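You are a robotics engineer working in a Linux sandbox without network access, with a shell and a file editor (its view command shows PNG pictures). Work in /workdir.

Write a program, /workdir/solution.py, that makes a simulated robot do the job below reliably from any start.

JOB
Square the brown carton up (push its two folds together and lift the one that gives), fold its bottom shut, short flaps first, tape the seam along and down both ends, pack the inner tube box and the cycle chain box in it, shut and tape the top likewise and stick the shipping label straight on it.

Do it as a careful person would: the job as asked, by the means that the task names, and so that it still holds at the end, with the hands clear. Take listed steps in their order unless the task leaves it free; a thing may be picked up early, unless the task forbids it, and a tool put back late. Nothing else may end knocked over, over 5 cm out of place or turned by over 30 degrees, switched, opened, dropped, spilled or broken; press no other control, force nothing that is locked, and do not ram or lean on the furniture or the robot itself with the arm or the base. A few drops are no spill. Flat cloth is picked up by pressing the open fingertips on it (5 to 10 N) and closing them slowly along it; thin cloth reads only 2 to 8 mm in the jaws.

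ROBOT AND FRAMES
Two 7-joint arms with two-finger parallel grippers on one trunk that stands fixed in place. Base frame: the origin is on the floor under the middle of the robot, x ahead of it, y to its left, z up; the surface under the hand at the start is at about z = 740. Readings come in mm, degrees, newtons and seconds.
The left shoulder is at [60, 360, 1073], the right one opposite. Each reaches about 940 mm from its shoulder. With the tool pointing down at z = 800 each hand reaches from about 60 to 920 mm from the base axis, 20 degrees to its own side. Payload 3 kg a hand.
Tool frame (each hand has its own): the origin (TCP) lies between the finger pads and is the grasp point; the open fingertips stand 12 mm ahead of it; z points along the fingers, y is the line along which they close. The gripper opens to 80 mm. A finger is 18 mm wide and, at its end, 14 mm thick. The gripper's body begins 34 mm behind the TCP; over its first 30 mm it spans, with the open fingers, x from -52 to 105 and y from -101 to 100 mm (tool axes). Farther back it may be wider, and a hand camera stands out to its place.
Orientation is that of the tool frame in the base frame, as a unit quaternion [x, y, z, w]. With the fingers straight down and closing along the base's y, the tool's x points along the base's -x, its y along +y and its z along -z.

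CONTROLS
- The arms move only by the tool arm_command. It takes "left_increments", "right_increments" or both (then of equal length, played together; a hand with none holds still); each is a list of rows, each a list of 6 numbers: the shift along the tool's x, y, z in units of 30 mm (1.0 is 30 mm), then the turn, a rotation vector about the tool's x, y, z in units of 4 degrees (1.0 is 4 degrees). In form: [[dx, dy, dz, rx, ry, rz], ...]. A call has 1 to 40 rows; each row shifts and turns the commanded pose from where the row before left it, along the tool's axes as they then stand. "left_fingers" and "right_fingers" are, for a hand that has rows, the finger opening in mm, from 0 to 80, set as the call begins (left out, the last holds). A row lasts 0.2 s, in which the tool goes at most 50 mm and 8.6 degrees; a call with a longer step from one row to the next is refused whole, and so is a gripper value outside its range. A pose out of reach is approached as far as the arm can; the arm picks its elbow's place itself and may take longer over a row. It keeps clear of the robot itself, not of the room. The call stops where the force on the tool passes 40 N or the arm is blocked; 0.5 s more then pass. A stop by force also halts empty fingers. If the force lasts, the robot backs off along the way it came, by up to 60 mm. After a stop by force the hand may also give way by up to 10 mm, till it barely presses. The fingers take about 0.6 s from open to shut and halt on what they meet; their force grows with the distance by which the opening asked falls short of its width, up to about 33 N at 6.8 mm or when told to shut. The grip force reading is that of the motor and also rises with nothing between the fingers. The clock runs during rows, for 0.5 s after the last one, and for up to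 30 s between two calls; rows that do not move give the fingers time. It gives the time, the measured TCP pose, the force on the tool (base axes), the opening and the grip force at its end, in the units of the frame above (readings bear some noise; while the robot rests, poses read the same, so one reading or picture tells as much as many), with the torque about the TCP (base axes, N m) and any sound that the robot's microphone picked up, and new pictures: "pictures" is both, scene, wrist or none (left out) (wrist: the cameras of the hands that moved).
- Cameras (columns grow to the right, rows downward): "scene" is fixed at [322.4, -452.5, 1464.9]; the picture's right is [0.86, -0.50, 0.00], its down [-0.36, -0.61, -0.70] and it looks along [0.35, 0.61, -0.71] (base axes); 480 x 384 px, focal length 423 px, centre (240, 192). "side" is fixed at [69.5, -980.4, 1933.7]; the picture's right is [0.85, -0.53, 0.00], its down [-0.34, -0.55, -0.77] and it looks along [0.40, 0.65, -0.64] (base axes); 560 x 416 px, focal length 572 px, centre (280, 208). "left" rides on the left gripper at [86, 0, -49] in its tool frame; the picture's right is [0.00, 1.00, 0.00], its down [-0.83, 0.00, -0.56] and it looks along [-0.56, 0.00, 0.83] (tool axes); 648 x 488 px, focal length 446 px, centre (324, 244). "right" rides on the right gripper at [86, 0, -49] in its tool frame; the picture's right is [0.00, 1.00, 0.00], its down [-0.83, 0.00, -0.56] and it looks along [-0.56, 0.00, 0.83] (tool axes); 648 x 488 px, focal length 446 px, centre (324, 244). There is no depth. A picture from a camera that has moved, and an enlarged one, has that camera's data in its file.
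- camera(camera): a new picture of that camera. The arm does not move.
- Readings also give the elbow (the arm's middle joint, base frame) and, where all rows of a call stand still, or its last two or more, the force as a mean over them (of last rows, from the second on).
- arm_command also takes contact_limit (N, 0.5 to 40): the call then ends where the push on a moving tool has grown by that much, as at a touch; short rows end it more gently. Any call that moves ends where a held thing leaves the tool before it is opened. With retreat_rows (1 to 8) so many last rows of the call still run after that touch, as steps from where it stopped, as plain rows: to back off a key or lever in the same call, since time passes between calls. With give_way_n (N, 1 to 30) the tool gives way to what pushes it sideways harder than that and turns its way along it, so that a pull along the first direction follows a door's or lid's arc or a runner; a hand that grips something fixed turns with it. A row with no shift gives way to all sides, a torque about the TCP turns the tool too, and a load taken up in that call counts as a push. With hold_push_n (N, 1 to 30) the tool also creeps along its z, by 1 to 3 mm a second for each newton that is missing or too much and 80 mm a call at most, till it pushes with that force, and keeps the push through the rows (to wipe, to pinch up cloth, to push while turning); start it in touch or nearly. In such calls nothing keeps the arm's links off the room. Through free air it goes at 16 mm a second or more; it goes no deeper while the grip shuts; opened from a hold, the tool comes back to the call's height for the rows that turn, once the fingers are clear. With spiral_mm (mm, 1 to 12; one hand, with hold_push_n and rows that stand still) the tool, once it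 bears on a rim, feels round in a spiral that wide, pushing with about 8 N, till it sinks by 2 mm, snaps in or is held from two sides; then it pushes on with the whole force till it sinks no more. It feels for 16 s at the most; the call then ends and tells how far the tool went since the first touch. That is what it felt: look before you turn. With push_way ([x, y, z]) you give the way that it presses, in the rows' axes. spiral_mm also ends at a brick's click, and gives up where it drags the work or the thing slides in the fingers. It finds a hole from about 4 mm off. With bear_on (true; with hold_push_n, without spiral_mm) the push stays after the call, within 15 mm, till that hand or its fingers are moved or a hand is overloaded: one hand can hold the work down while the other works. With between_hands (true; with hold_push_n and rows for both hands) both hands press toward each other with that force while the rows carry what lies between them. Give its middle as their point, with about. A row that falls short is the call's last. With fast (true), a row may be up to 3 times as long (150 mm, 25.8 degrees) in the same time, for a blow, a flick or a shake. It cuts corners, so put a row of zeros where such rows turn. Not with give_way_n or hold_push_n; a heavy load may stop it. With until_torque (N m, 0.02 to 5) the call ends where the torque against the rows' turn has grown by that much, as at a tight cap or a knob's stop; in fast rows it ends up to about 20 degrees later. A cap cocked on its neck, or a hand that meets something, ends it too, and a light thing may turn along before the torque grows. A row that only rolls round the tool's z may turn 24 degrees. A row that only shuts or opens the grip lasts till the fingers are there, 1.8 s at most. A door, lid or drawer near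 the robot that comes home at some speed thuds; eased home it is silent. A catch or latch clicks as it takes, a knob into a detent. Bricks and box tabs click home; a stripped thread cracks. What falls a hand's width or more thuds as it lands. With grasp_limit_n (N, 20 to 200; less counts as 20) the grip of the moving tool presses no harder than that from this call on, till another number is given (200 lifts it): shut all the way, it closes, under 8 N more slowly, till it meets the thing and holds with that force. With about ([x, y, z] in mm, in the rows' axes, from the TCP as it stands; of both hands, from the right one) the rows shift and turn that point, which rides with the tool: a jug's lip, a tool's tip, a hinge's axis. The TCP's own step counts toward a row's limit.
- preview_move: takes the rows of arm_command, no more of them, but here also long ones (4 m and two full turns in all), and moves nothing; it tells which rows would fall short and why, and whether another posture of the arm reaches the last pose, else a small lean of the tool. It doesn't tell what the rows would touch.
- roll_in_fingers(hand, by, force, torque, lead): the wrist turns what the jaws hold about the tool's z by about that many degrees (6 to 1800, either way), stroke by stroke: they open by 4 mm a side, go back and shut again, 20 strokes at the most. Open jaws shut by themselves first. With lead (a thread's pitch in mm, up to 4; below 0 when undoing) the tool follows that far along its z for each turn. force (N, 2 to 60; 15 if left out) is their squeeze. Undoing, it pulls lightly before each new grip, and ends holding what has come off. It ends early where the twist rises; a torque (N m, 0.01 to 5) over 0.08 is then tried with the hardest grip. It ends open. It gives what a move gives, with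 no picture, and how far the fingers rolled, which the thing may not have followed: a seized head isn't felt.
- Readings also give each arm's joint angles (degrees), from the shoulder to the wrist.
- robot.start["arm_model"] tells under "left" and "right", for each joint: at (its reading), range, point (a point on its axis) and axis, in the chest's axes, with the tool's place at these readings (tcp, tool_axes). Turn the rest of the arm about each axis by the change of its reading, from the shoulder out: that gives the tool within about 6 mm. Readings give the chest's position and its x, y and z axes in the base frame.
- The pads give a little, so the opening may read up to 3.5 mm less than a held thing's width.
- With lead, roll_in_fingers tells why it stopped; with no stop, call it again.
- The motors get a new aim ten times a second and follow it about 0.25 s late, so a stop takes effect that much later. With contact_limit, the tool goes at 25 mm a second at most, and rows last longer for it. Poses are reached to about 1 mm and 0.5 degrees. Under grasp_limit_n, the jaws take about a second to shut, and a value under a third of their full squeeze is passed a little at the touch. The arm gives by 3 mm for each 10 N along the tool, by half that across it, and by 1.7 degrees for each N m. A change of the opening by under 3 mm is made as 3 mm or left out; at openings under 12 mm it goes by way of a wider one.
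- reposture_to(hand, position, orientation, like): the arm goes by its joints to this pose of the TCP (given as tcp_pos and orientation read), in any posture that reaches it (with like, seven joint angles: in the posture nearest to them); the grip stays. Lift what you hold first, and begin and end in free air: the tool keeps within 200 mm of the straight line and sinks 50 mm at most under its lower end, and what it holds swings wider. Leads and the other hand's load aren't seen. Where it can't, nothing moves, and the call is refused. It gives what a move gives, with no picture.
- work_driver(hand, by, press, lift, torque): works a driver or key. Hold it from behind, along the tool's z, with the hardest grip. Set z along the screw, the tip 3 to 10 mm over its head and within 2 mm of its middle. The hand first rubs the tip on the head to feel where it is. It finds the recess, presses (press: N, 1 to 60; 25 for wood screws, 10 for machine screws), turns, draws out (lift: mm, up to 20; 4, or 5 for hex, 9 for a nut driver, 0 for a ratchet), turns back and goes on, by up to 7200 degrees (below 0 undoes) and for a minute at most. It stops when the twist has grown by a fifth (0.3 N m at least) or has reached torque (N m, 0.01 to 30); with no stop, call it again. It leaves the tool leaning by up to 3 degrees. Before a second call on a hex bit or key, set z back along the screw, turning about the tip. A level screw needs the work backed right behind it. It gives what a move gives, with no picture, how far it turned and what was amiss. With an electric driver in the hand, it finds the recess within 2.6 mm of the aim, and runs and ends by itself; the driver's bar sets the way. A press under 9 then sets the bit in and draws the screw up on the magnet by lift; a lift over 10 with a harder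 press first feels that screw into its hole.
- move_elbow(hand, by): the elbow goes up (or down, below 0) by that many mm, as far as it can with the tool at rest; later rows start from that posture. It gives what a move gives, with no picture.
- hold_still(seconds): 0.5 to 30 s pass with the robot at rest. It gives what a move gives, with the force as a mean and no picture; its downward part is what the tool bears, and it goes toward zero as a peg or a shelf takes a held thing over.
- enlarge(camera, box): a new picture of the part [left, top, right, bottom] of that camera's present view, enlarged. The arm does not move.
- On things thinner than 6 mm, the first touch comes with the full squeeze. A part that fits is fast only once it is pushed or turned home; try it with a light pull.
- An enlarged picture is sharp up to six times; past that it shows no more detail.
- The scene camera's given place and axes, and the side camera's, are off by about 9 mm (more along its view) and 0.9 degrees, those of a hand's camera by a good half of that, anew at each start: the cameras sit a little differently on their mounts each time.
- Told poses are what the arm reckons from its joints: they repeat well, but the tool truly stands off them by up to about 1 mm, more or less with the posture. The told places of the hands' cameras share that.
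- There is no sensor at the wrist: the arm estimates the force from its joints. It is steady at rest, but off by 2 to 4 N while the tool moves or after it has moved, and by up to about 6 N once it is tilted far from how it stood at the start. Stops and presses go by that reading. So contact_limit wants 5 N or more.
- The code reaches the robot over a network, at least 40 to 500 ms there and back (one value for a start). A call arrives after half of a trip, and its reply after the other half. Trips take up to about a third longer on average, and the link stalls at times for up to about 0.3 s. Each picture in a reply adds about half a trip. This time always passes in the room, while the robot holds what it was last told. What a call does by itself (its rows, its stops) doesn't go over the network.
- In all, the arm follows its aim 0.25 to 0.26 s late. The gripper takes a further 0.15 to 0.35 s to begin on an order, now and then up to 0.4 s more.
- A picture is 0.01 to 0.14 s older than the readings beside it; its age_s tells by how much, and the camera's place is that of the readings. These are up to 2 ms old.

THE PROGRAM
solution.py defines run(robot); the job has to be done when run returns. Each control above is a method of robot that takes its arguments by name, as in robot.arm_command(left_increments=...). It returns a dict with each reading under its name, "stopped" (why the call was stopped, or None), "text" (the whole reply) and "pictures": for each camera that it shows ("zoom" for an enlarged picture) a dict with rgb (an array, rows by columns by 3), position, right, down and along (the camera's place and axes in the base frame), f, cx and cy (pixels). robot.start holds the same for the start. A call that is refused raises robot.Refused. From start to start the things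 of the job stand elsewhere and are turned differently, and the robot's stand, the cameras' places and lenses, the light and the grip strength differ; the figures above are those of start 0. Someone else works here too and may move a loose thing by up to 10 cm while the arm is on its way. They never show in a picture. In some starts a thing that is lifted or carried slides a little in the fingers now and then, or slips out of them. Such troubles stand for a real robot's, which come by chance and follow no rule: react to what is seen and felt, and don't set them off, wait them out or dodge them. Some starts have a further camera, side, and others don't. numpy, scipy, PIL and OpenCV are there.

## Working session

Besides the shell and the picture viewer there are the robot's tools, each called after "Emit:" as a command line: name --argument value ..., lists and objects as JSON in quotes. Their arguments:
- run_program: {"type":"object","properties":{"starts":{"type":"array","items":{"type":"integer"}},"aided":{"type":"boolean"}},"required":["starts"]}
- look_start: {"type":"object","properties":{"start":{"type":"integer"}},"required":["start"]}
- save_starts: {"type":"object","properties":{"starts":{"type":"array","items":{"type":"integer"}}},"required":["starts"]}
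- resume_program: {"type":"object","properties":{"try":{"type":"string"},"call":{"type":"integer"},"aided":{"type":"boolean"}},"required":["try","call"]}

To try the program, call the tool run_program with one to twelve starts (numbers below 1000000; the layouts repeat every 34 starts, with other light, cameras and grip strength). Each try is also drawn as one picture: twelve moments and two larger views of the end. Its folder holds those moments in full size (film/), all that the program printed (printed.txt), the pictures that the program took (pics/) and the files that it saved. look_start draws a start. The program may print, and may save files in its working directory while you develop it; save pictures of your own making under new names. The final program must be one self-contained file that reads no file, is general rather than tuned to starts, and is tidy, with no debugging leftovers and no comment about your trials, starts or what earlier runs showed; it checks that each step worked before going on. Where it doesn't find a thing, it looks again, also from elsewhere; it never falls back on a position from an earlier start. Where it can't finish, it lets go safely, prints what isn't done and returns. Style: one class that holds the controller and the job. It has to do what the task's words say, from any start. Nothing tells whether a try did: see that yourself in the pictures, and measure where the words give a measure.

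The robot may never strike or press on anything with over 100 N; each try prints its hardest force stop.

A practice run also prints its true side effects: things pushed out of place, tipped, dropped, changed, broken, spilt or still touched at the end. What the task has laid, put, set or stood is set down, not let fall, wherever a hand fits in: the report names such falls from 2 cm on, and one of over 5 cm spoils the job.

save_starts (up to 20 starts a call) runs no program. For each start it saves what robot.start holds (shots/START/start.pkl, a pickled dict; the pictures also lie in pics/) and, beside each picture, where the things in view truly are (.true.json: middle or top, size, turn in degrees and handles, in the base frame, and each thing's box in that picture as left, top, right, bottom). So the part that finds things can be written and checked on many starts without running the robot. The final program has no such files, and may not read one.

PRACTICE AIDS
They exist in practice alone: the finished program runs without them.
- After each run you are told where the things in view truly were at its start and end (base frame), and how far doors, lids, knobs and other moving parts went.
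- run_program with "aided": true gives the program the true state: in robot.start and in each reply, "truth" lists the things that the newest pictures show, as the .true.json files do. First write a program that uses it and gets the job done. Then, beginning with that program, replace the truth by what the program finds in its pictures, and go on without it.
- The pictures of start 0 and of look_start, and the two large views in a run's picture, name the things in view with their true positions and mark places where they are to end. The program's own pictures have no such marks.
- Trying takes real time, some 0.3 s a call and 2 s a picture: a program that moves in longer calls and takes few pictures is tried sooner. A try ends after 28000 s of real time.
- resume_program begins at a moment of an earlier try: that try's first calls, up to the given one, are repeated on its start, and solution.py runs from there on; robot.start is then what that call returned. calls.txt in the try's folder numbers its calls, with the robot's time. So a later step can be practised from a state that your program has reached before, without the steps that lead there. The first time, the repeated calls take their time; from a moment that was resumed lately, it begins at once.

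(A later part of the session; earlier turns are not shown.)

```bash
cd /workdir && cat src/1_head.py src/1b_looks.py
```

```text
"""Make up a carton, pack two boxes in it, tape it shut and label it, with two arms.

Lengths are in mm, angles in degrees, forces in N. A pose is a 4 x 4 matrix. A script is a list
of steps, and a step holds way points for one hand or both and how to run through them. The
same script is first rated on a model of the arms and the room and then played on the robot.
"""
import collections
import contextlib
import functools
import itertools

import cv2
import numpy as np
from numpy.lib.stride_tricks import sliding_window_view
from scipy.sparse.csgraph import dijkstra
from scipy.spatial.transform import Rotation

X, Y, Z = np.eye(3)
HANDS = ("left", "right")
OTHER = {"left": "right", "right": "left"}
TABLE = 740.0

FLAT = 370.3                     # the flat carton from fold to fold
UPTURNED, UPRIGHT = 163.0, 89.0  # the short flaps' creases over the table, either way up
SQUEEZE = 12.0                   # the force with which both hands carry the carton
NO_BALLS = np.zeros((0, 4))
HOLDS = [(25, 10), (25, 0), (70, 25)]
FOLDS = [(hand, side * X) for hand in HANDS for side in (1, -1)]

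# Balls (x, y, z, radius) that fill a hand, in its tool frame: wrist, body, motor, camera.
HAND_BALLS = np.array(
    [[0, 0, -245, 50], [0, 0, -190, 50], [0, 0, -140, 46]]
    + [[0, y, z, 21] for y in (-81, -42, 0, 42, 81) for z in (-55, -88)]
    + [[-33, 0, -64, 21], [52, 0, -90, 20], [92, 0, -64, 20]], float)
ARM_RADII = np.array([90, 90, 75, 65, 62, 64, 64, 60, 58, 42, 42, 54, 54, 55], float)
WRIST = slice(7, 14)             # the balls of the forearm and the wrist


def vec(*numbers):
    return np.array(numbers, float)


def norm(v):
    return np.linalg.norm(v, axis=-1)


def unit(v):
    return v / np.maximum(norm(v), 1e-9)[..., None]


def sind(a):
    return np.sin(np.radians(a))


def cosd(a):
    return np.cos(np.radians(a))


def wrap(a, period=360.0):
    return (a + period / 2) % period - period / 2


def shift(v):
    pose = np.eye(4)
    pose[:3, 3] = v
    return pose


def spin(axis, degrees, about=np.zeros(3)):
    pose = np.eye(4)
    pose[:3, :3] = Rotation.from_rotvec(unit(axis) * np.radians(degrees)).as_matrix()
    pose[:3, 3] = about - pose[:3, :3] @ about
    return pose


def frame(at, z, x):
    z = unit(z)
    x = unit(x - z * (z @ x))
    pose = shift(at)
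    pose[:3, :3] = np.column_stack([x, np.cross(z, x), z])
    return pose


def frame_of(numbers):
    """The pose for a shift and a rotation vector."""
    pose = shift(numbers[:3])
    pose[:3, :3] = Rotation.from_rotvec(numbers[3:], degrees=True).as_matrix()
    return pose


def place(x, y, yaw, z=TABLE):
    return shift(vec(x, y, z)) @ spin(Z, yaw)


def heading(pose):
    return np.degrees(np.arctan2(pose[1, 0], pose[0, 0]))


def lean(at, way, degrees):
    """A hand leaning from straight down toward `way`, with its camera on the upper side."""
    way = unit(way)
    return frame(at, way * sind(degrees) - Z * cosd(degrees), way * cosd(degrees) + Z * sind(degrees))


def by_tip(pose):
    """The hand moved so that the lower edge of its fingertips is where its grasp point was."""
    return pose @ shift(vec(7, 0, -11))


def pressing_at(at, way, degrees):
    """A hand leaning toward `way`, or away from it, whose fingertips touch a level top at that point."""
    return lean(at, way, degrees) @ shift(-(12.6 + abs(degrees) / 8) * Z)


def finger_balls(width):
    return np.array([[0, side * (width / 2 + out), z, radius]
                     for side in (1, -1) for out, z, radius in ((7, 3, 10), (12, -20, 14))])


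def corners(low, high):
    return np.array(list(itertools.product(*zip(low, high))), float)


def outline_points(half):
    """Points along a rectangle about the origin in the plane z = 0."""
    ring = corners(-vec(*half), half)[[0, 1, 3, 2, 0]]
    points = np.concatenate([np.linspace(a, b, 14, endpoint=False) for a, b in zip(ring, ring[1:])])
    return np.column_stack([points, np.zeros(len(points))])


def distance(one, two):
    """How far two poses are apart, a degree counting as 3 mm."""
    turn = np.arccos(np.clip((np.sum(one[:3, :3] * two[:3, :3]) - 1) / 2, -1, 1))
    return norm(one[:3, 3] - two[:3, 3]) + 3 * np.degrees(turn)


def between(start, end, part):
    """The pose that part of the way from one pose to another."""
    pose = shift(start[:3, 3] + part * (end[:3, 3] - start[:3, 3]))
    turn = Rotation.from_matrix(end[:3, :3] @ start[:3, :3].T).as_rotvec()
    pose[:3, :3] = Rotation.from_rotvec(part * turn).as_matrix() @ start[:3, :3]
    return pose


def inverse(pose):
    return np.linalg.inv(pose)


def carried(pose, points):
    return points @ np.swapaxes(pose[..., :3, :3], -1, -2) + pose[..., None, :3, 3].reshape(
        pose.shape[:-2] + (1,) * (np.ndim(points) > 1) + (3,))


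def block(pose, low, high):
    """The six planes (outward normal, offset) of a box given in the frame `pose`."""
    normals = np.vstack([pose[:3, :3].T, -pose[:3, :3].T])
    return np.column_stack([normals, normals @ pose[:3, 3] + np.r_[high, -np.array(low, float)]])


def dense(way, step, turn):
    """Fill in way points (point, hand, 4, 4) so that no hand's step or turn is too large."""
    before, after = way[:-1], way[1:]
    turns = np.swapaxes(before[..., :3, :3], -1, -2) @ after[..., :3, :3]
    turns = Rotation.from_matrix(turns.reshape(-1, 3, 3)).as_rotvec().reshape(turns.shape[:-1])
    shifts = after[..., :3, 3] - before[..., :3, 3]
    counts = np.maximum(norm(shifts) / step, np.degrees(norm(turns)) / turn).max(1)
    counts = np.maximum(1, np.ceil(counts)).astype(int)
    leg = np.repeat(np.arange(len(counts)), counts)
    part = np.concatenate([np.arange(1, n + 1) / n for n in counts])[:, None, None]
    out = before[leg]
    out[..., :3, 3] += shifts[leg] * part
    out[..., :3, :3] = out[..., :3, :3] @ Rotation.from_rotvec(
        (turns[leg] * part).reshape(-1, 3)).as_matrix().reshape(out[..., :3, :3].shape)
    return np.concatenate([way[:1], out])


def side_by_side(step, now):
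    """The way points of a step for all hands in `now`; a hand with fewer waits at its last."""
    ways = [[pose] + list(step.get(hand, ())) for hand, pose in now.items()]
    length = max(2, *map(len, ways))
    return np.stack([way + way[-1:] * (length - len(way)) for way in ways], 1)


def placed(pose, script):
    return [{key: [pose @ p for p in value] if key in HANDS else value
             for key, value in step.items()} for step in script]


def timeline(script):
    """Each hand's poses all through a script, coarsely spaced and in step with each other."""
    now = {hand: next(step[hand][0] for step in script if hand in step)
           for hand in HANDS if any(hand in step for step in script)}
    way = [np.stack(list(now.values()))[None]]
    for step in script:
        way.append(side_by_side(step, now)[1:])
        now = dict(zip(now, way[-1][-1]))
    way = dense(np.concatenate(way), 60, 12)
    travelled = np.cumsum(np.r_[0, np.maximum(
        norm(np.diff(way[..., :3, 3], axis=0)) / 30,
        np.abs(np.diff(way[..., :3, :3], axis=0)).max((-1, -2)) / 0.1).max(1)])
    keep = np.r_[True, np.diff(np.floor(travelled)) > 0]
    keep[-1] = True
    return dict(zip(now, np.swapaxes(way[keep], 0, 1)))



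# What things look like, each in its own frame on the table: the convex parts of its outline
# (part, corner, 3), the colours inside it, points with the colour that they show (marks), and
# the boxes that the arms keep out of.

KINDS = ("table", "white", "card", "orange", "red", "blue", "dark", "hidden")
HIDDEN = KINDS.index("hidden")
# The first colours' log(red / green) and log(blue / green), less those of the table.
TINTS = np.array([[0, 0], [0.2, 0.17], [0.55, -0.3], [0.85, -0.7], [1.1, 0.05], [-0.3, 0.65]], np.float32)
CARD = ("card", "orange")
# How the carton may rest. Its own y runs along the seam and its z toward the flaps to fold next.
ATTITUDES = {"standing": np.eye(4), "on its head": spin(Y, 180),
             "on its side": frame(np.zeros(3), -Y, Z), "on its end": frame(np.zeros(3), Y, X)}
LYING = ("on its side", "on its end")
# The tape gun's x runs from its handle to its nose, and its z is up as it lies.
ROLLER, HUB = vec(141, -50, 29), vec(36, 9.5, 51)
GUN_GRASP = lean(vec(-34, -17.5, 29), -X, 0)
GUN_BALLS = np.column_stack([
    carried(inverse(GUN_GRASP), np.array([[-140, -17, 29], [-90, -17, 29], [35, 10, 29], [135, -40, 29]])),
    [20, 20, 58, 32]])


def worth(colours, other):
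    """What each kind of pixel counts for where one of `colours` is expected."""
    return np.array([1 if kind in colours else {"table": -1, "hidden": 0}.get(kind, other) for kind in KINDS],
                    np.float32)


def carton_parts(attitude, under, shear, *flaps):
    """The carton's four walls, the flaps to fold next (the long ones first) and the other flaps."""
    across = vec(sind(shear), -cosd(shear), 0)
    walls, upper, lower = [], [], []
    for angle, middle, run, half, crease in zip(flaps, (75 * across, -75 * across, 110 * Y, -110 * Y),
                                                (Y, -Y, -across, across), (110, 110, 75, 75), (45.5, 45.5, 42, 42)):
        wall, hinge = frame(middle, Z, np.cross(run, Z)), vec(1.75, 0, crease)
        flap = corners((0, 3 - half, crease), (3.5, half - 3, crease + 75))
        walls.append(carried(wall, corners((0, -half, -crease), (3.5, half, crease))))
        upper.append(carried(wall @ spin(Y, -angle, hinge), flap))
        lower.append(carried(wall @ spin(X, 180) @ spin(Y, -under, hinge), flap))
    rest = ATTITUDES[attitude] @ spin(Z, 90 - shear if attitude == "on its end" else 0)
    parts = carried(rest, np.array(walls + upper + lower))
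    return parts - Z * parts[:4 if attitude in LYING else 12, :, 2].min()


def hanging_label(sag):
    """The label in strips as it hangs from the fingers: y runs along it from the pinch, z out of its face."""
    along = np.linspace(0, 1, 6)[:, None]
    middle = 112 * along * Y - sag * along ** 2 * Z
    return np.array([[at + side * X for at in ends for side in (-38, 38)] for ends in zip(middle, middle[1:])])


def scatter(parts, spacing):
    """Points spread over convex parts, a little inside their edges."""
    parts = parts + 0.08 * (parts.mean(1, keepdims=True) - parts)
    points = ((parts[:, :, None] + parts[:, None]) / 2).reshape(-1, 3)
    return points[np.unique(np.round(points / spacing), axis=0, return_index=True)[1]]


def patch(low, high, spacing):
    return np.array(list(itertools.product(*(np.linspace(a, b, int(round((b - a) / spacing)) + 1)
                                             for a, b in zip(low, high)))))


def arc(at, radius, first=0, last=315):
    angles = np.linspace(first, last, 8)
    return at + radius * np.column_stack([cosd(angles), sind(angles), np.zeros(8)])


def box_looks(colour, length, width, height):
    low, high = vec(-length / 2, -width / 2, 0), vec(length / 2, width / 2, height)
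    one, band, two = (patch((6 - length / 2, part * width, height), (length / 2 - 6, part * width, height), 11)
                      for part in (-0.36, 0, 0.36))
    return dict(outline=corners(low, high)[None], colours=(colour, "white", "dark", "card"), boxes=[(low, high)],
                size=(length, width, height), marks=[(np.vstack([one, two]), (colour,)), (band, ("white", "dark"))])


# The boxes' looks as they lie flat and as they lie on a long side.
GOODS = {name: (box_looks(colour, length, width, height), box_looks(colour, length, height, width))
         for name, colour, length, width, height in (("inner tube box", "blue", 115, 52, 48),
                                                     ("cycle chain box", "orange", 100, 54, 32))}
LOOKS = {
    **{name: ways[0] for name, ways in GOODS.items()},
    "label": dict(
        outline=corners((-38, -57, 75), (38, 57, 75))[None], colours=("white",),
        boxes=[((-60, -33, 0), (60, 85, 76)), ((-38, -57, 70), (38, -33, 76))],
        marks=[(patch((-33, -52, 75), (33, 52, 75), 16), ("white",)),
               (np.vstack([patch((-50, -25, 72), (-50, 75, 72), 14), patch((50, -25, 72), (50, 75, 72), 14),
                           patch((-40, 72, 72), (40, 72, 72), 14)]), ("dark",))]),
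    "tape gun": dict(
        outline=np.array([corners((-153.5, -28, 15), (-24.5, -7.5, 39)), arc(HUB, 38, 0, 180), arc(HUB, 38, 180, 360)]),
        colours=("red",),
        boxes=[((-153, -28, 0), (-18, -6, 44)), ((60, -63, 0), (153, -15, 58)),
               ((-18, -21, 0), (89, 40, 58)), ((5, -44, 0), (66, 63, 58)), ((-7, -33, 0), (78, 52, 58))],
        marks=[(np.vstack([patch((-148, -17, 38), (-28, -17, 38), 10), arc(HUB, 30)]), ("red",)),
               (arc(HUB + 3 * Z, 46), CARD)]),
    "leaflet": dict(
        outline=carried(spin(Y, 35), corners((0, -210, 0), (1, 210, 320)))[None], colours=("white", "card"), boxes=[],
        marks=[(carried(spin(Y, 35), patch((0, -200, 10), (0, 200, 250), 50)), ("white",)),
               (patch((-12, -200, 0), (-12, 200, 0), 20), ("table",))])}
```

```bash
cd /workdir && cat src/2_arm.py
```

```text
class CartonPacker:
    """The controller of both arms and the job."""

    def __init__(self, robot):
        self.robot = robot
        self.reading = robot.start
        self.arms = {hand: self.arm_model(robot.start, hand) for hand in HANDS}
        self.aim = {hand: self.tool(hand) for hand in HANDS}
        self.asked = dict.fromkeys(HANDS, 80.0)          # the openings last asked for
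        self.strength = 20.0                             # the grip force, as far as it has shown
        self.load = dict.fromkeys(HANDS, NO_BALLS)
        self.busy = set()                                # hands that have to stay where they are
        self.mounts = dict.fromkeys(HANDS, np.eye(4))    # how each camera sits off its told place
        self.table_colour = {}
        self.room = {"table": np.array([[0, 0, 1, TABLE]])}
        self.edge = None                                 # the table's front edge, as a plane
        self.bench = None                                # the middle of the place to work at
        self.looks = dict(LOOKS)
        self.at = {}                                     # the things' poses
        self.things = {}                                 # their convex solids
        self.doubted = np.eye(4)
        self.attitude, self.under, self.shear, self.flaps = "on its side", 0, 2.0, np.zeros(4)
        self.to_pack = list(GOODS)
        self.tape_laid = self.taped = self.labelled = False
        self.tries = 0                                   # at the present step
        self.gun_place = None                            # where the gun is to go back to
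        self.label_grip = self.label_spot = None         # how the label is held, and where it was laid
        self.proven = {}                                 # postures that served each hand in each kind of script
        self.random = np.random.RandomState(0)

    # ------------------------------------------------------------------ readings and moves

    def tool(self, hand):
        pose = shift(self.reading[hand + "_tcp_pos"])
        pose[:3, :3] = Rotation.from_quat(self.reading[hand + "_orientation"]).as_matrix()
        return pose

    def joints(self, hand):
        return np.array(self.reading[hand + "_joint angles"], float)

    def opening(self, hand):
        return self.reading[hand + "_opening"]

    def note(self, reply):
        self.reading = reply
        self.strength = max(self.strength, *(reply[hand + "_finger_force"] - 1 for hand in HANDS))
        if reply["stopped"]:
            self.aim = {hand: self.tool(hand) for hand in HANDS}
            for hand in HANDS:
                if "(%s hand): the held thing left" % hand in reply["stopped"]:
                    self.asked[hand] = max(self.asked[hand], 12)
                    self.busy, self.load[hand] = self.busy - {hand}, NO_BALLS
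        return reply["stopped"]

    def move(self, step=30.0, turn=6.0, fingers=None, rest=0, touch=None, squeeze=None, grip=None, **ways):
        """Run through way points, `step` mm and `turn` degrees a row at the most.

        With `touch` the move may end at a push of that force. With `squeeze` both hands press
        toward each other. `grip` is the fingers' force from now on."""
        fingers = fingers or {}
        self.asked.update(fingers)
        hands = [hand for hand in HANDS if hand in ways or hand in fingers]
        way = dense(side_by_side(ways, {hand: self.aim[hand] for hand in hands}), step, turn)
        way = np.concatenate([way] + [way[-1:]] * rest)
        for first in range(0, len(way) - 1, 40):
            part = way[first:first + 41]
            order = {hand + "_fingers": float(width) for hand, width in fingers.items()}
            if touch:
                order["contact_limit"] = float(touch)
            if grip:
                order["grasp_limit_n"] = float(grip)
            if squeeze:
                order.update(hold_push_n=float(squeeze), between_hands=True)
            for i, hand in enumerate(hands):
                rows = inverse(part[:-1, i]) @ part[1:, i]
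                turns = Rotation.from_matrix(rows[:, :3, :3]).as_rotvec(degrees=True)
                order[hand + "_increments"] = np.hstack([rows[:, :3, 3] / 30, turns / 4]).tolist()
                self.aim[hand] = part[-1, i]
            stopped = self.note(self.robot.arm_command(**order))
            if stopped and touch and "as was asked" in stopped:
                return
            if stopped or "out of reach" in self.reading["text"]:
                self.aim.update({hand: self.tool(hand) for hand in hands})
                raise RuntimeError("a move fell short: %s" % (stopped or "out of reach"))

    def holds(self, hand):
        return self.asked[hand] == 0 and self.opening(hand) > 1.2

    def push(self, hand, force, way, before):
        """Nudge a hand along `way` till it pushes with `force` more than in the reading `before`, or
        till its jaws give; returns the shift. A push across the gun is told best by its leverage."""
        lever = np.cross(self.tool(hand)[:3, :3] @ carried(inverse(GUN_GRASP), ROLLER), way) / 1000
        gauge, scale, stiffness = "_contact_force", way, 2.2
        if self.load[hand] is GUN_BALLS and abs(way[2]) < 0.5:
            gauge, scale, stiffness = "_ft_torque", lever / (lever @ lever), 1.0
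        start, gone = self.aim[hand], 0.0
        for _ in range(6):
            missing = force - np.subtract(before[hand + gauge], self.reading[hand + gauge]) @ scale
            pried = self.holds(hand) and self.opening(hand) > before[hand + "_opening"] + 0.25
            if abs(missing) < 1.3 + force / 10 or (missing > 0 and (pried or gone >= 14)):
                break
            gone += np.clip(missing / stiffness, -4, 4)
            self.move(step=4, **{hand: [shift(gone * way) @ start]})
        return shift(gone * way)

    def play(self, script):
        """Run a script. A step with "push" ends at that force, and the hand's later steps are
        shifted to suit. A step with "holds" has to leave something in that hand."""
        offsets = dict.fromkeys(HANDS, np.eye(4))
        try:
            for step in script:
                step = {key: [offsets[key] @ pose for pose in value] if key in HANDS else value
                        for key, value in step.items()}
                force, holder = step.pop("push", None), step.pop("holds", None)
                hand = "left" if "left" in step else "right"
                way, before = [self.aim[hand], *step.get(hand, ())], self.reading
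                self.move(**step)
                if force:
                    offsets[hand] = self.push(hand, force, unit((way[-1] - way[-2])[:3, 3]), before) @ offsets[hand]
                if holder and not self.holds(holder):
                    raise RuntimeError("the %s hand is empty" % holder)
        except RuntimeError:
            self.back_off([hand for hand in HANDS if any(hand in step for step in script)])
            raise

    def back_off(self, hands):
        """After a mishap, set down what the hands hold (but for gun and label) and draw them clear."""
        def go(hand, way, **how):
            try:
                self.move(step=8, rest=3, **how, **{hand: [shift(way) @ self.tool(hand)]})
            except RuntimeError as trouble:
                print("While backing off, %s" % trouble)

        for hand in hands:
            if not self.holds(hand):
                self.load[hand] = NO_BALLS
        for hand in [hand for hand in hands if self.load[hand] is NO_BALLS and hand not in self.busy]:
            if self.holds(hand):
                go(hand, (TABLE - self.tool(hand)[2, 3]) * Z, touch=8)
                go(hand, 0 * Z, fingers={hand: np.clip(self.opening(hand) + 14, 40, 80)})
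                go(hand, -70 * self.tool(hand)[:3, 2])
            else:
                go(hand, 12 * Z - 55 * self.tool(hand)[:3, 2], fingers={hand: max(self.asked[hand], 20)})
        for hand in hands:
            go(hand, 100 * Z)

    def wait(self, seconds):
        self.note(self.robot.hold_still(seconds=seconds))

    # ------------------------------------------------------------------ the arms' model

    @staticmethod
    def arm_model(start, hand):
        told, chest = start["arm_model"][hand], np.array(start["chest position"])
        axes = unit(np.array(told["axis"], float))
        low, high = np.array(told["range"], float).T
        tool = shift(told["tcp"] + chest)
        tool[:3, :3] = Rotation.from_matrix(np.array(told["tool_axes"]).T).as_matrix()
        seeds = low + (high - low) * (0.1 + 0.8 * np.random.RandomState(1).rand(64, 7))
        seeds = seeds * vec(0.6, 0.5, 0.6, 0, 1, 0.5, 1) + vec(0, 10, 0, 120, 0, 25, 0)
        return dict(at=np.array(told["at"]), low=low, high=high, points=told["point"] + chest,
                    axes=axes, cross=np.array([np.cross(np.eye(3), a) for a in axes]),
                    tool=tool, seeds=seeds)

    def forward(self, hand, q):
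        """Tool poses, joint points and joint axes for rows of joint angles."""
        arm = self.arms[hand]
        angle = np.radians(q - arm["at"])[..., None, None]
        turns = np.eye(3) + np.sin(angle) * arm["cross"] + (1 - np.cos(angle)) * (arm["cross"] @ arm["cross"])
        points, axes = np.empty((2, len(q), 7, 3))
        points[:, 0], axes[:, 0], turn = arm["points"][0], arm["axes"][0], turns[:, 0]
        for j in range(1, 7):
            points[:, j] = points[:, j - 1] + turn @ (arm["points"][j] - arm["points"][j - 1])
            axes[:, j] = turn @ arm["axes"][j]
            turn = turn @ turns[:, j]
        tool = np.tile(np.eye(4), (len(q), 1, 1))
        tool[:, :3, :3] = turn @ arm["tool"][:3, :3]
        tool[:, :3, 3] = points[:, 6] + turn @ (arm["tool"][:3, 3] - arm["points"][6])
        return tool, points, axes

    def solve(self, hand, target, q, rounds):
        """Least joint moves toward `target`, as the controller makes them, and what is left."""
        arm = self.arms[hand]
        for i in range(rounds + 1):
            tool, points, axes = self.forward(hand, q)
            off = target[..., :3, :3] @ np.swapaxes(tool[:, :3, :3], 1, 2)
            turn = (off - np.swapaxes(off, 1, 2))[:, [2, 0, 1], [1, 2, 0]] / 2
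            turn = unit(turn) * np.arctan2(norm(turn), (np.einsum("nii->n", off) - 1) / 2)[:, None]
            miss = np.hstack([(target[..., :3, 3] - tool[:, :3, 3]) / 300, turn])
            if i == rounds:
                return q, norm(miss) * 300
            jacobian = np.concatenate([np.cross(axes, tool[:, None, :3, 3] - points) / 300, axes], 2)
            change = (jacobian @ np.linalg.solve(
                np.swapaxes(jacobian, 1, 2) @ jacobian + 1e-3 * np.eye(6), miss[..., None]))[..., 0]
            change /= np.maximum(1, 2 * np.abs(change).max(1))[:, None]
            q = np.clip(q + np.degrees(change), arm["low"], arm["high"])

    def hand_balls(self, hand):
        return np.vstack([HAND_BALLS, self.load[hand]])

    def balls(self, hand, q):
        """Centres and radii of balls that fill the arm (first) and the hand with its load."""
        tool, points, axes = self.forward(hand, q)
        shoulder, upper, elbow, wrist = (points[:, j] for j in (1, 2, 3, 5))
        fore = wrist - axes[:, 4] * np.sum((wrist - elbow) * axes[:, 4], 1)[:, None]
        fork = 0.35 * fore + 0.65 * wrist
        arm = [shoulder + 70 * axes[:, 1], shoulder - 70 * axes[:, 1], shoulder - 150 * Z,
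               0.55 * shoulder + 0.45 * upper, 0.2 * shoulder + 0.8 * upper,
               elbow + 50 * axes[:, 3], elbow - 50 * axes[:, 3], 0.72 * fore + 0.28 * wrist,
               0.5 * (fore + wrist), fork + 60 * axes[:, 5], fork - 60 * axes[:, 5],
               wrist + 72 * axes[:, 5], wrist - 72 * axes[:, 5], wrist]
        held = self.hand_balls(hand)
        return np.concatenate([np.stack(arm, 1), carried(tool, held[:, :3])], 1), np.r_[ARM_RADII, held[:, 3]]

    @staticmethod
    def gap(centres, radii, solids):
        """How far balls keep from convex solids, over the last axis of balls."""
        gaps = np.full(centres.shape[:-2], 200.0)
        for planes in solids:
            outside = (centres @ planes[:, :3].T - planes[:, 3]).max(-1)
            gaps = np.minimum(gaps, (outside - radii).min(-1))
        return gaps

    @staticmethod
    def apart(one, two):
        """The gaps between all balls of one set and all of another."""
        squares = (np.sum(one[0] ** 2, -1)[..., None] + np.sum(two[0] ** 2, -1)[..., None, :]
                   - 2 * one[0] @ np.swapaxes(two[0], -1, -2))
        return np.sqrt(np.maximum(squares, 0)) - one[1][:, None] - two[1]

    def own_gap(self, centres, radii):
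        """The gap of an arm to the room, of its hand to its own links and of its wrist to its shoulder."""
        def some(first, last):
            return centres[..., first:last, :], radii[first:last]

        links = len(ARM_RADII)
        return np.minimum.reduce([self.gap(*some(3, links), self.room.values()),
                                  self.apart(some(0, 9), some(links + 3, None)).min((-1, -2)) + 15,
                                  self.apart(some(0, 3), some(9, links + 3)).min((-1, -2)) - 8])

    def solids(self, ignore=()):
        return ([planes for name, planes in self.room.items() if name not in ignore]
                + [planes for name, solids in self.things.items() if name not in ignore for planes in solids])

    # ------------------------------------------------------------------ planning

    def follow(self, hand, ways, q, solids, avoid):
        """The joint path along each way from a posture at its start, and the path's least margin."""
        arm, path, score = self.arms[hand], [], np.full(len(q), 20.0)
        for k in range(ways.shape[1]):
            before = q
            q, miss = self.solve(hand, ways[:, k], q, 3)
            centres, radii = self.balls(hand, q)
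            gap = np.minimum.reduce([self.own_gap(centres, radii), self.apart((centres, radii), avoid).min((1, 2)),
                                     self.gap(centres[:, WRIST], radii[WRIST], solids)])
            score = np.minimum.reduce([
                score, np.minimum(q - arm["low"], arm["high"] - q).min(1), q[:, 3] - 35, gap / 2,
                (45 - np.abs(q - before).max(1)) / 1.5, 30 - 10 * miss])
            path.append(q)
        return np.stack(path, 1), score

    def postures(self, hand, ways, width, ignore, avoid, hints=()):
        """For each way, the best few joint paths along it, as (score, path), the best first."""
        held, solids, length = self.hand_balls(hand), self.solids(ignore), max(map(len, ways))
        ways = np.array([np.concatenate([w] + [w[-1:]] * (length - len(w))) for w in ways])
        tips, worked_on = finger_balls(width), ("table", "carton") if self.taped else ("table",)
        room = np.minimum(
            self.gap(carried(ways, held[:, :3]), held[:, 3], solids),
            self.gap(carried(ways, tips[:, :3]), tips[:, 3], self.solids((*ignore, *worked_on))) + 5).min(1) / 2
        free, usable = hand not in self.busy, np.flatnonzero(room > -6)
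        seeds = [*hints, *self.arms[hand]["seeds"][:max(15, 500 // max(len(usable), 1))]]
        seeds = [self.joints(hand)] + free * seeds
        starts, found = list(itertools.product(usable, seeds)), [[] for _ in ways]
        for _ in range(1 + free):
            if not starts:
                break
            index, q = map(np.array, zip(*starts))
            q, miss = self.solve(hand, ways[index, 0], q, 24)
            index = index[miss < 1]
            paths, scores = self.follow(hand, ways[index], q[miss < 1], solids, avoid)
            scores = np.minimum(scores, room[index])
            awkward = (norm(paths[:, 0] - self.joints(hand)) / 100
                       + np.maximum(0, np.abs(paths[:, 0, [0, 2]]) - 85).sum(1) / 15)
            for i, score, path in zip(index, scores - awkward * np.clip(scores / 12, 0.1, 1), paths):
                found[i].append((score, path))
            found = list(map(self.best_few, found))
            starts = [(i, path[0] + 18 * self.random.randn(7)) for i, paths in enumerate(found)
                      for score, path in paths[:2] * 4 if -30 < score and paths[0][0] < min(room[i] - 2, 12)]
        return found

    @staticmethod
    def best_few(paths):
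        kept = []
        for score, path in sorted(paths, key=lambda entry: -entry[0]):
            if len(kept) < 5 and all(np.abs(path[0] - other[0]).max() > 12 for _, other in kept):
                kept.append((score, path))
        return kept

    def rate(self, scripts, ignore=(), avoid=None):
        """For each script a score (above 0: it can be played) and the hands' joint paths."""
        lines = [timeline(script) for script in scripts]
        found = [{} for _ in lines]
        for hand in HANDS:
            users = [i for i, line in enumerate(lines) if hand in line]
            if not users:
                continue
            keep_off = avoid or (self.arms[OTHER[hand]]["points"][:1], vec(170))
            if OTHER[hand] in self.busy and OTHER[hand] not in lines[users[0]]:
                keep_off = self.standing(OTHER[hand])
            widths = [step["fingers"][hand] for step in scripts[users[0]] if hand in step.get("fingers", ())]
            ways = [lines[i][hand] for i in users]
            width, hints = max(widths, default=self.opening(hand)), self.proven.get((hand, len(scripts[0])), ())
            for i, paths in zip(users, self.postures(hand, ways, width, ignore, keep_off, hints)):
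                found[i][hand] = [(score, path[:len(lines[i][hand])]) for score, path in paths]
        rated = [self.best_pair(paths) for paths in found]
        for score, paths in sorted(rated, key=lambda entry: entry[0])[-3:]:
            for hand in paths if score > -2 else ():
                kind = hand, len(scripts[0])
                self.proven[kind] = [paths[hand][0], *self.proven.get(kind, ())][:5]
        return rated

    def best_pair(self, paths):
        best, links = (-99.0, None), len(ARM_RADII) + 3
        for choice in itertools.product(*paths.values()):
            score = min(s for s, _ in choice) + 0.02 * sum(s for s, _ in choice)
            chosen = {hand: path for hand, (_, path) in zip(paths, choice)}
            if len(chosen) == 2 and score > max(best[0], -10):
                gaps = self.apart(*(self.balls(hand, path) for hand, path in chosen.items()))
                gaps[:, links:, links:] += 25
                score = min(score, gaps.min() / 2 + 0.05 * score)
            if score > best[0]:
                best = score, chosen
        return best

    def standing(self, hand):
        centres, radii = self.balls(hand, self.joints(hand)[None])
        return centres[0], radii

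    def prepare(self, what, scripts, costs=0.0, ignore=()):
        """Choose among scripts, bring the hands to the start of the best and return its number."""
        for attempt in range(2):
            rated = self.rate(scripts, ignore)
            scores = np.array([score for score, _ in rated])
            order = [i for i in np.argsort(costs - scores + 1000 * (scores < 0)) if scores[i] > -2]
            for i in order[:4]:
                if self.bring(rated[i][1]):
                    return i
            if not order or attempt:
                raise RuntimeError("the arms find no way to " + what)
            for hand in sorted(set(HANDS) - self.busy):
                self.park(hand)

    def bring(self, paths):
        """Bring hands to the first postures of their paths, and an idle arm out of their way."""
        for hand, path in paths.items():
            idle = OTHER[hand]
            if idle not in paths and idle not in self.busy:
                centres, radii = self.balls(hand, path)
                swept = centres.reshape(-1, 3), np.tile(radii, len(path))
                if self.apart(swept, self.standing(idle)).min() < 40:
                    self.park(idle, swept)
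        waiting = {hand: path[0] for hand, path in paths.items()}
        for attempt in range(3):
            for hand in list(waiting) * 2:
                if hand in waiting and self.travel(hand, waiting[hand]):
                    del waiting[hand]
            if not waiting:
                return True
            blocker = OTHER[list(waiting)[attempt % len(waiting)]]
            if blocker not in self.busy and attempt < 2:
                self.park(blocker)
                if blocker in paths:
                    waiting[blocker] = paths[blocker][0]
        return False

    def park(self, hand, avoid=None):
        """Put a hand high up on its own side."""
        side = 1 if hand == "left" else -1
        spots = list(itertools.product((280, 420), (150, 300, 450, 600), (1120, 1270)))
        rated = self.rate([[{hand: [lean(vec(x, side * y, z), -X, 0)]}] for x, y, z in spots], avoid=avoid)
        order = np.argsort([-score - (min(y, 450) + z - x) / 100 for (score, _), (x, y, z) in zip(rated, spots)])
        return any(rated[i][0] > 0 and self.travel(hand, rated[i][1][hand][0]) for i in order[:5])

    def route(self, hand, goal):
        """Postures to go through by straight joint moves, clear of everything; None if none."""
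        arm, start = self.arms[hand], self.joints(hand)
        solids, other = self.solids(), self.standing(OTHER[hand])
        held = np.vstack([self.hand_balls(hand), finger_balls(self.opening(hand))])

        def gaps(q):
            centres, radii = self.balls(hand, q)
            ends = carried(self.forward(hand, q)[0], held[:, :3])
            return np.column_stack([
                self.own_gap(centres, radii), self.gap(centres[:, WRIST], radii[WRIST], solids),
                self.gap(ends, held[:, 3], solids), self.apart((centres, radii), other).min((1, 2))])

        at_start, at_goal = gaps(np.array([start, goal]))

        def clear(q):
            need = np.minimum(at_start + 0.3 * np.abs(q - start).max(1)[:, None],
                              at_goal + 0.3 * np.abs(q - goal).max(1)[:, None])
            return (gaps(q) > np.minimum(need - 4, 25)).all(1)

        def free(a, b):
            return clear(np.linspace(a, b, int(np.abs(b - a).max() / 2.5) + 2)).all()

        if at_goal[3] < -3:
            return None
        if free(start, goal):
            return [start, goal]
        ends = np.array([start, goal])
        raised = [self.solve(hand, shift(up * Z) @ self.forward(hand, ends)[0], ends, 8)[0] for up in (70, 150, 260)]
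        line = np.linspace(*raised[-1], 300)
        stops = np.vstack([*raised, line[::30], line + self.random.randn(300, 7) * self.random.uniform(5, 40, (300, 1))])
        stops = np.clip(stops, arm["low"] + 6, arm["high"] - 6)
        stops = np.vstack([ends, stops[clear(stops)]])
        lengths, checked = norm(stops[:, None] - stops) + 15, set()
        for _ in range(500):
            before, chain = dijkstra(lengths, indices=1, return_predecessors=True)[1], [0]
            while before[chain[-1]] >= 0:
                chain.append(before[chain[-1]])
            if chain[-1] != 1:
                break
            for i, j in zip(chain, chain[1:]):
                if (i, j) not in checked and not free(stops[i], stops[j]):
                    lengths[i, j] = lengths[j, i] = 0
                    break
                checked.add((i, j))
            else:
                return list(stops[chain])
        return None

    def travel(self, hand, goal):
        """Go to a posture through free air; False if there is no way."""
        if np.abs(goal - self.joints(hand)).max() < 0.3:
            return True
        stops = self.route(hand, goal)
        if stops is None:
            return False
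        legs = list(zip(stops, stops[1:]))
        # Long legs are run fast, which would turn the gun in a weak grip.
        longest = 50 if self.load[hand] is GUN_BALLS and self.strength < 31 else np.inf
        while legs:
            a, b = legs.pop(0)
            tools = self.forward(hand, np.linspace(a, b, 9))[0]
            line = tools[:, :3, 3]
            if (norm(line - np.linspace(line[0], line[-1], 9)).max() > 90 or np.abs(b - a).max() > 100
                    or line[:, 2].min() < min(line[0, 2], line[-1, 2]) - 25 or norm(line[-1] - line[0]) > longest):
                legs[:0] = [(a, (a + b) / 2), ((a + b) / 2, b)]
                continue
            try:
                stopped = self.note(self.robot.reposture_to(
                    hand=hand, position=line[-1].tolist(), like=b.tolist(),
                    orientation=Rotation.from_matrix(tools[-1, :3, :3]).as_quat().tolist()))
            except self.robot.Refused:
                return False
            self.aim[hand] = self.tool(hand)
            if stopped:
                raise RuntimeError("a move through the air was stopped: " + stopped)
        return True
```

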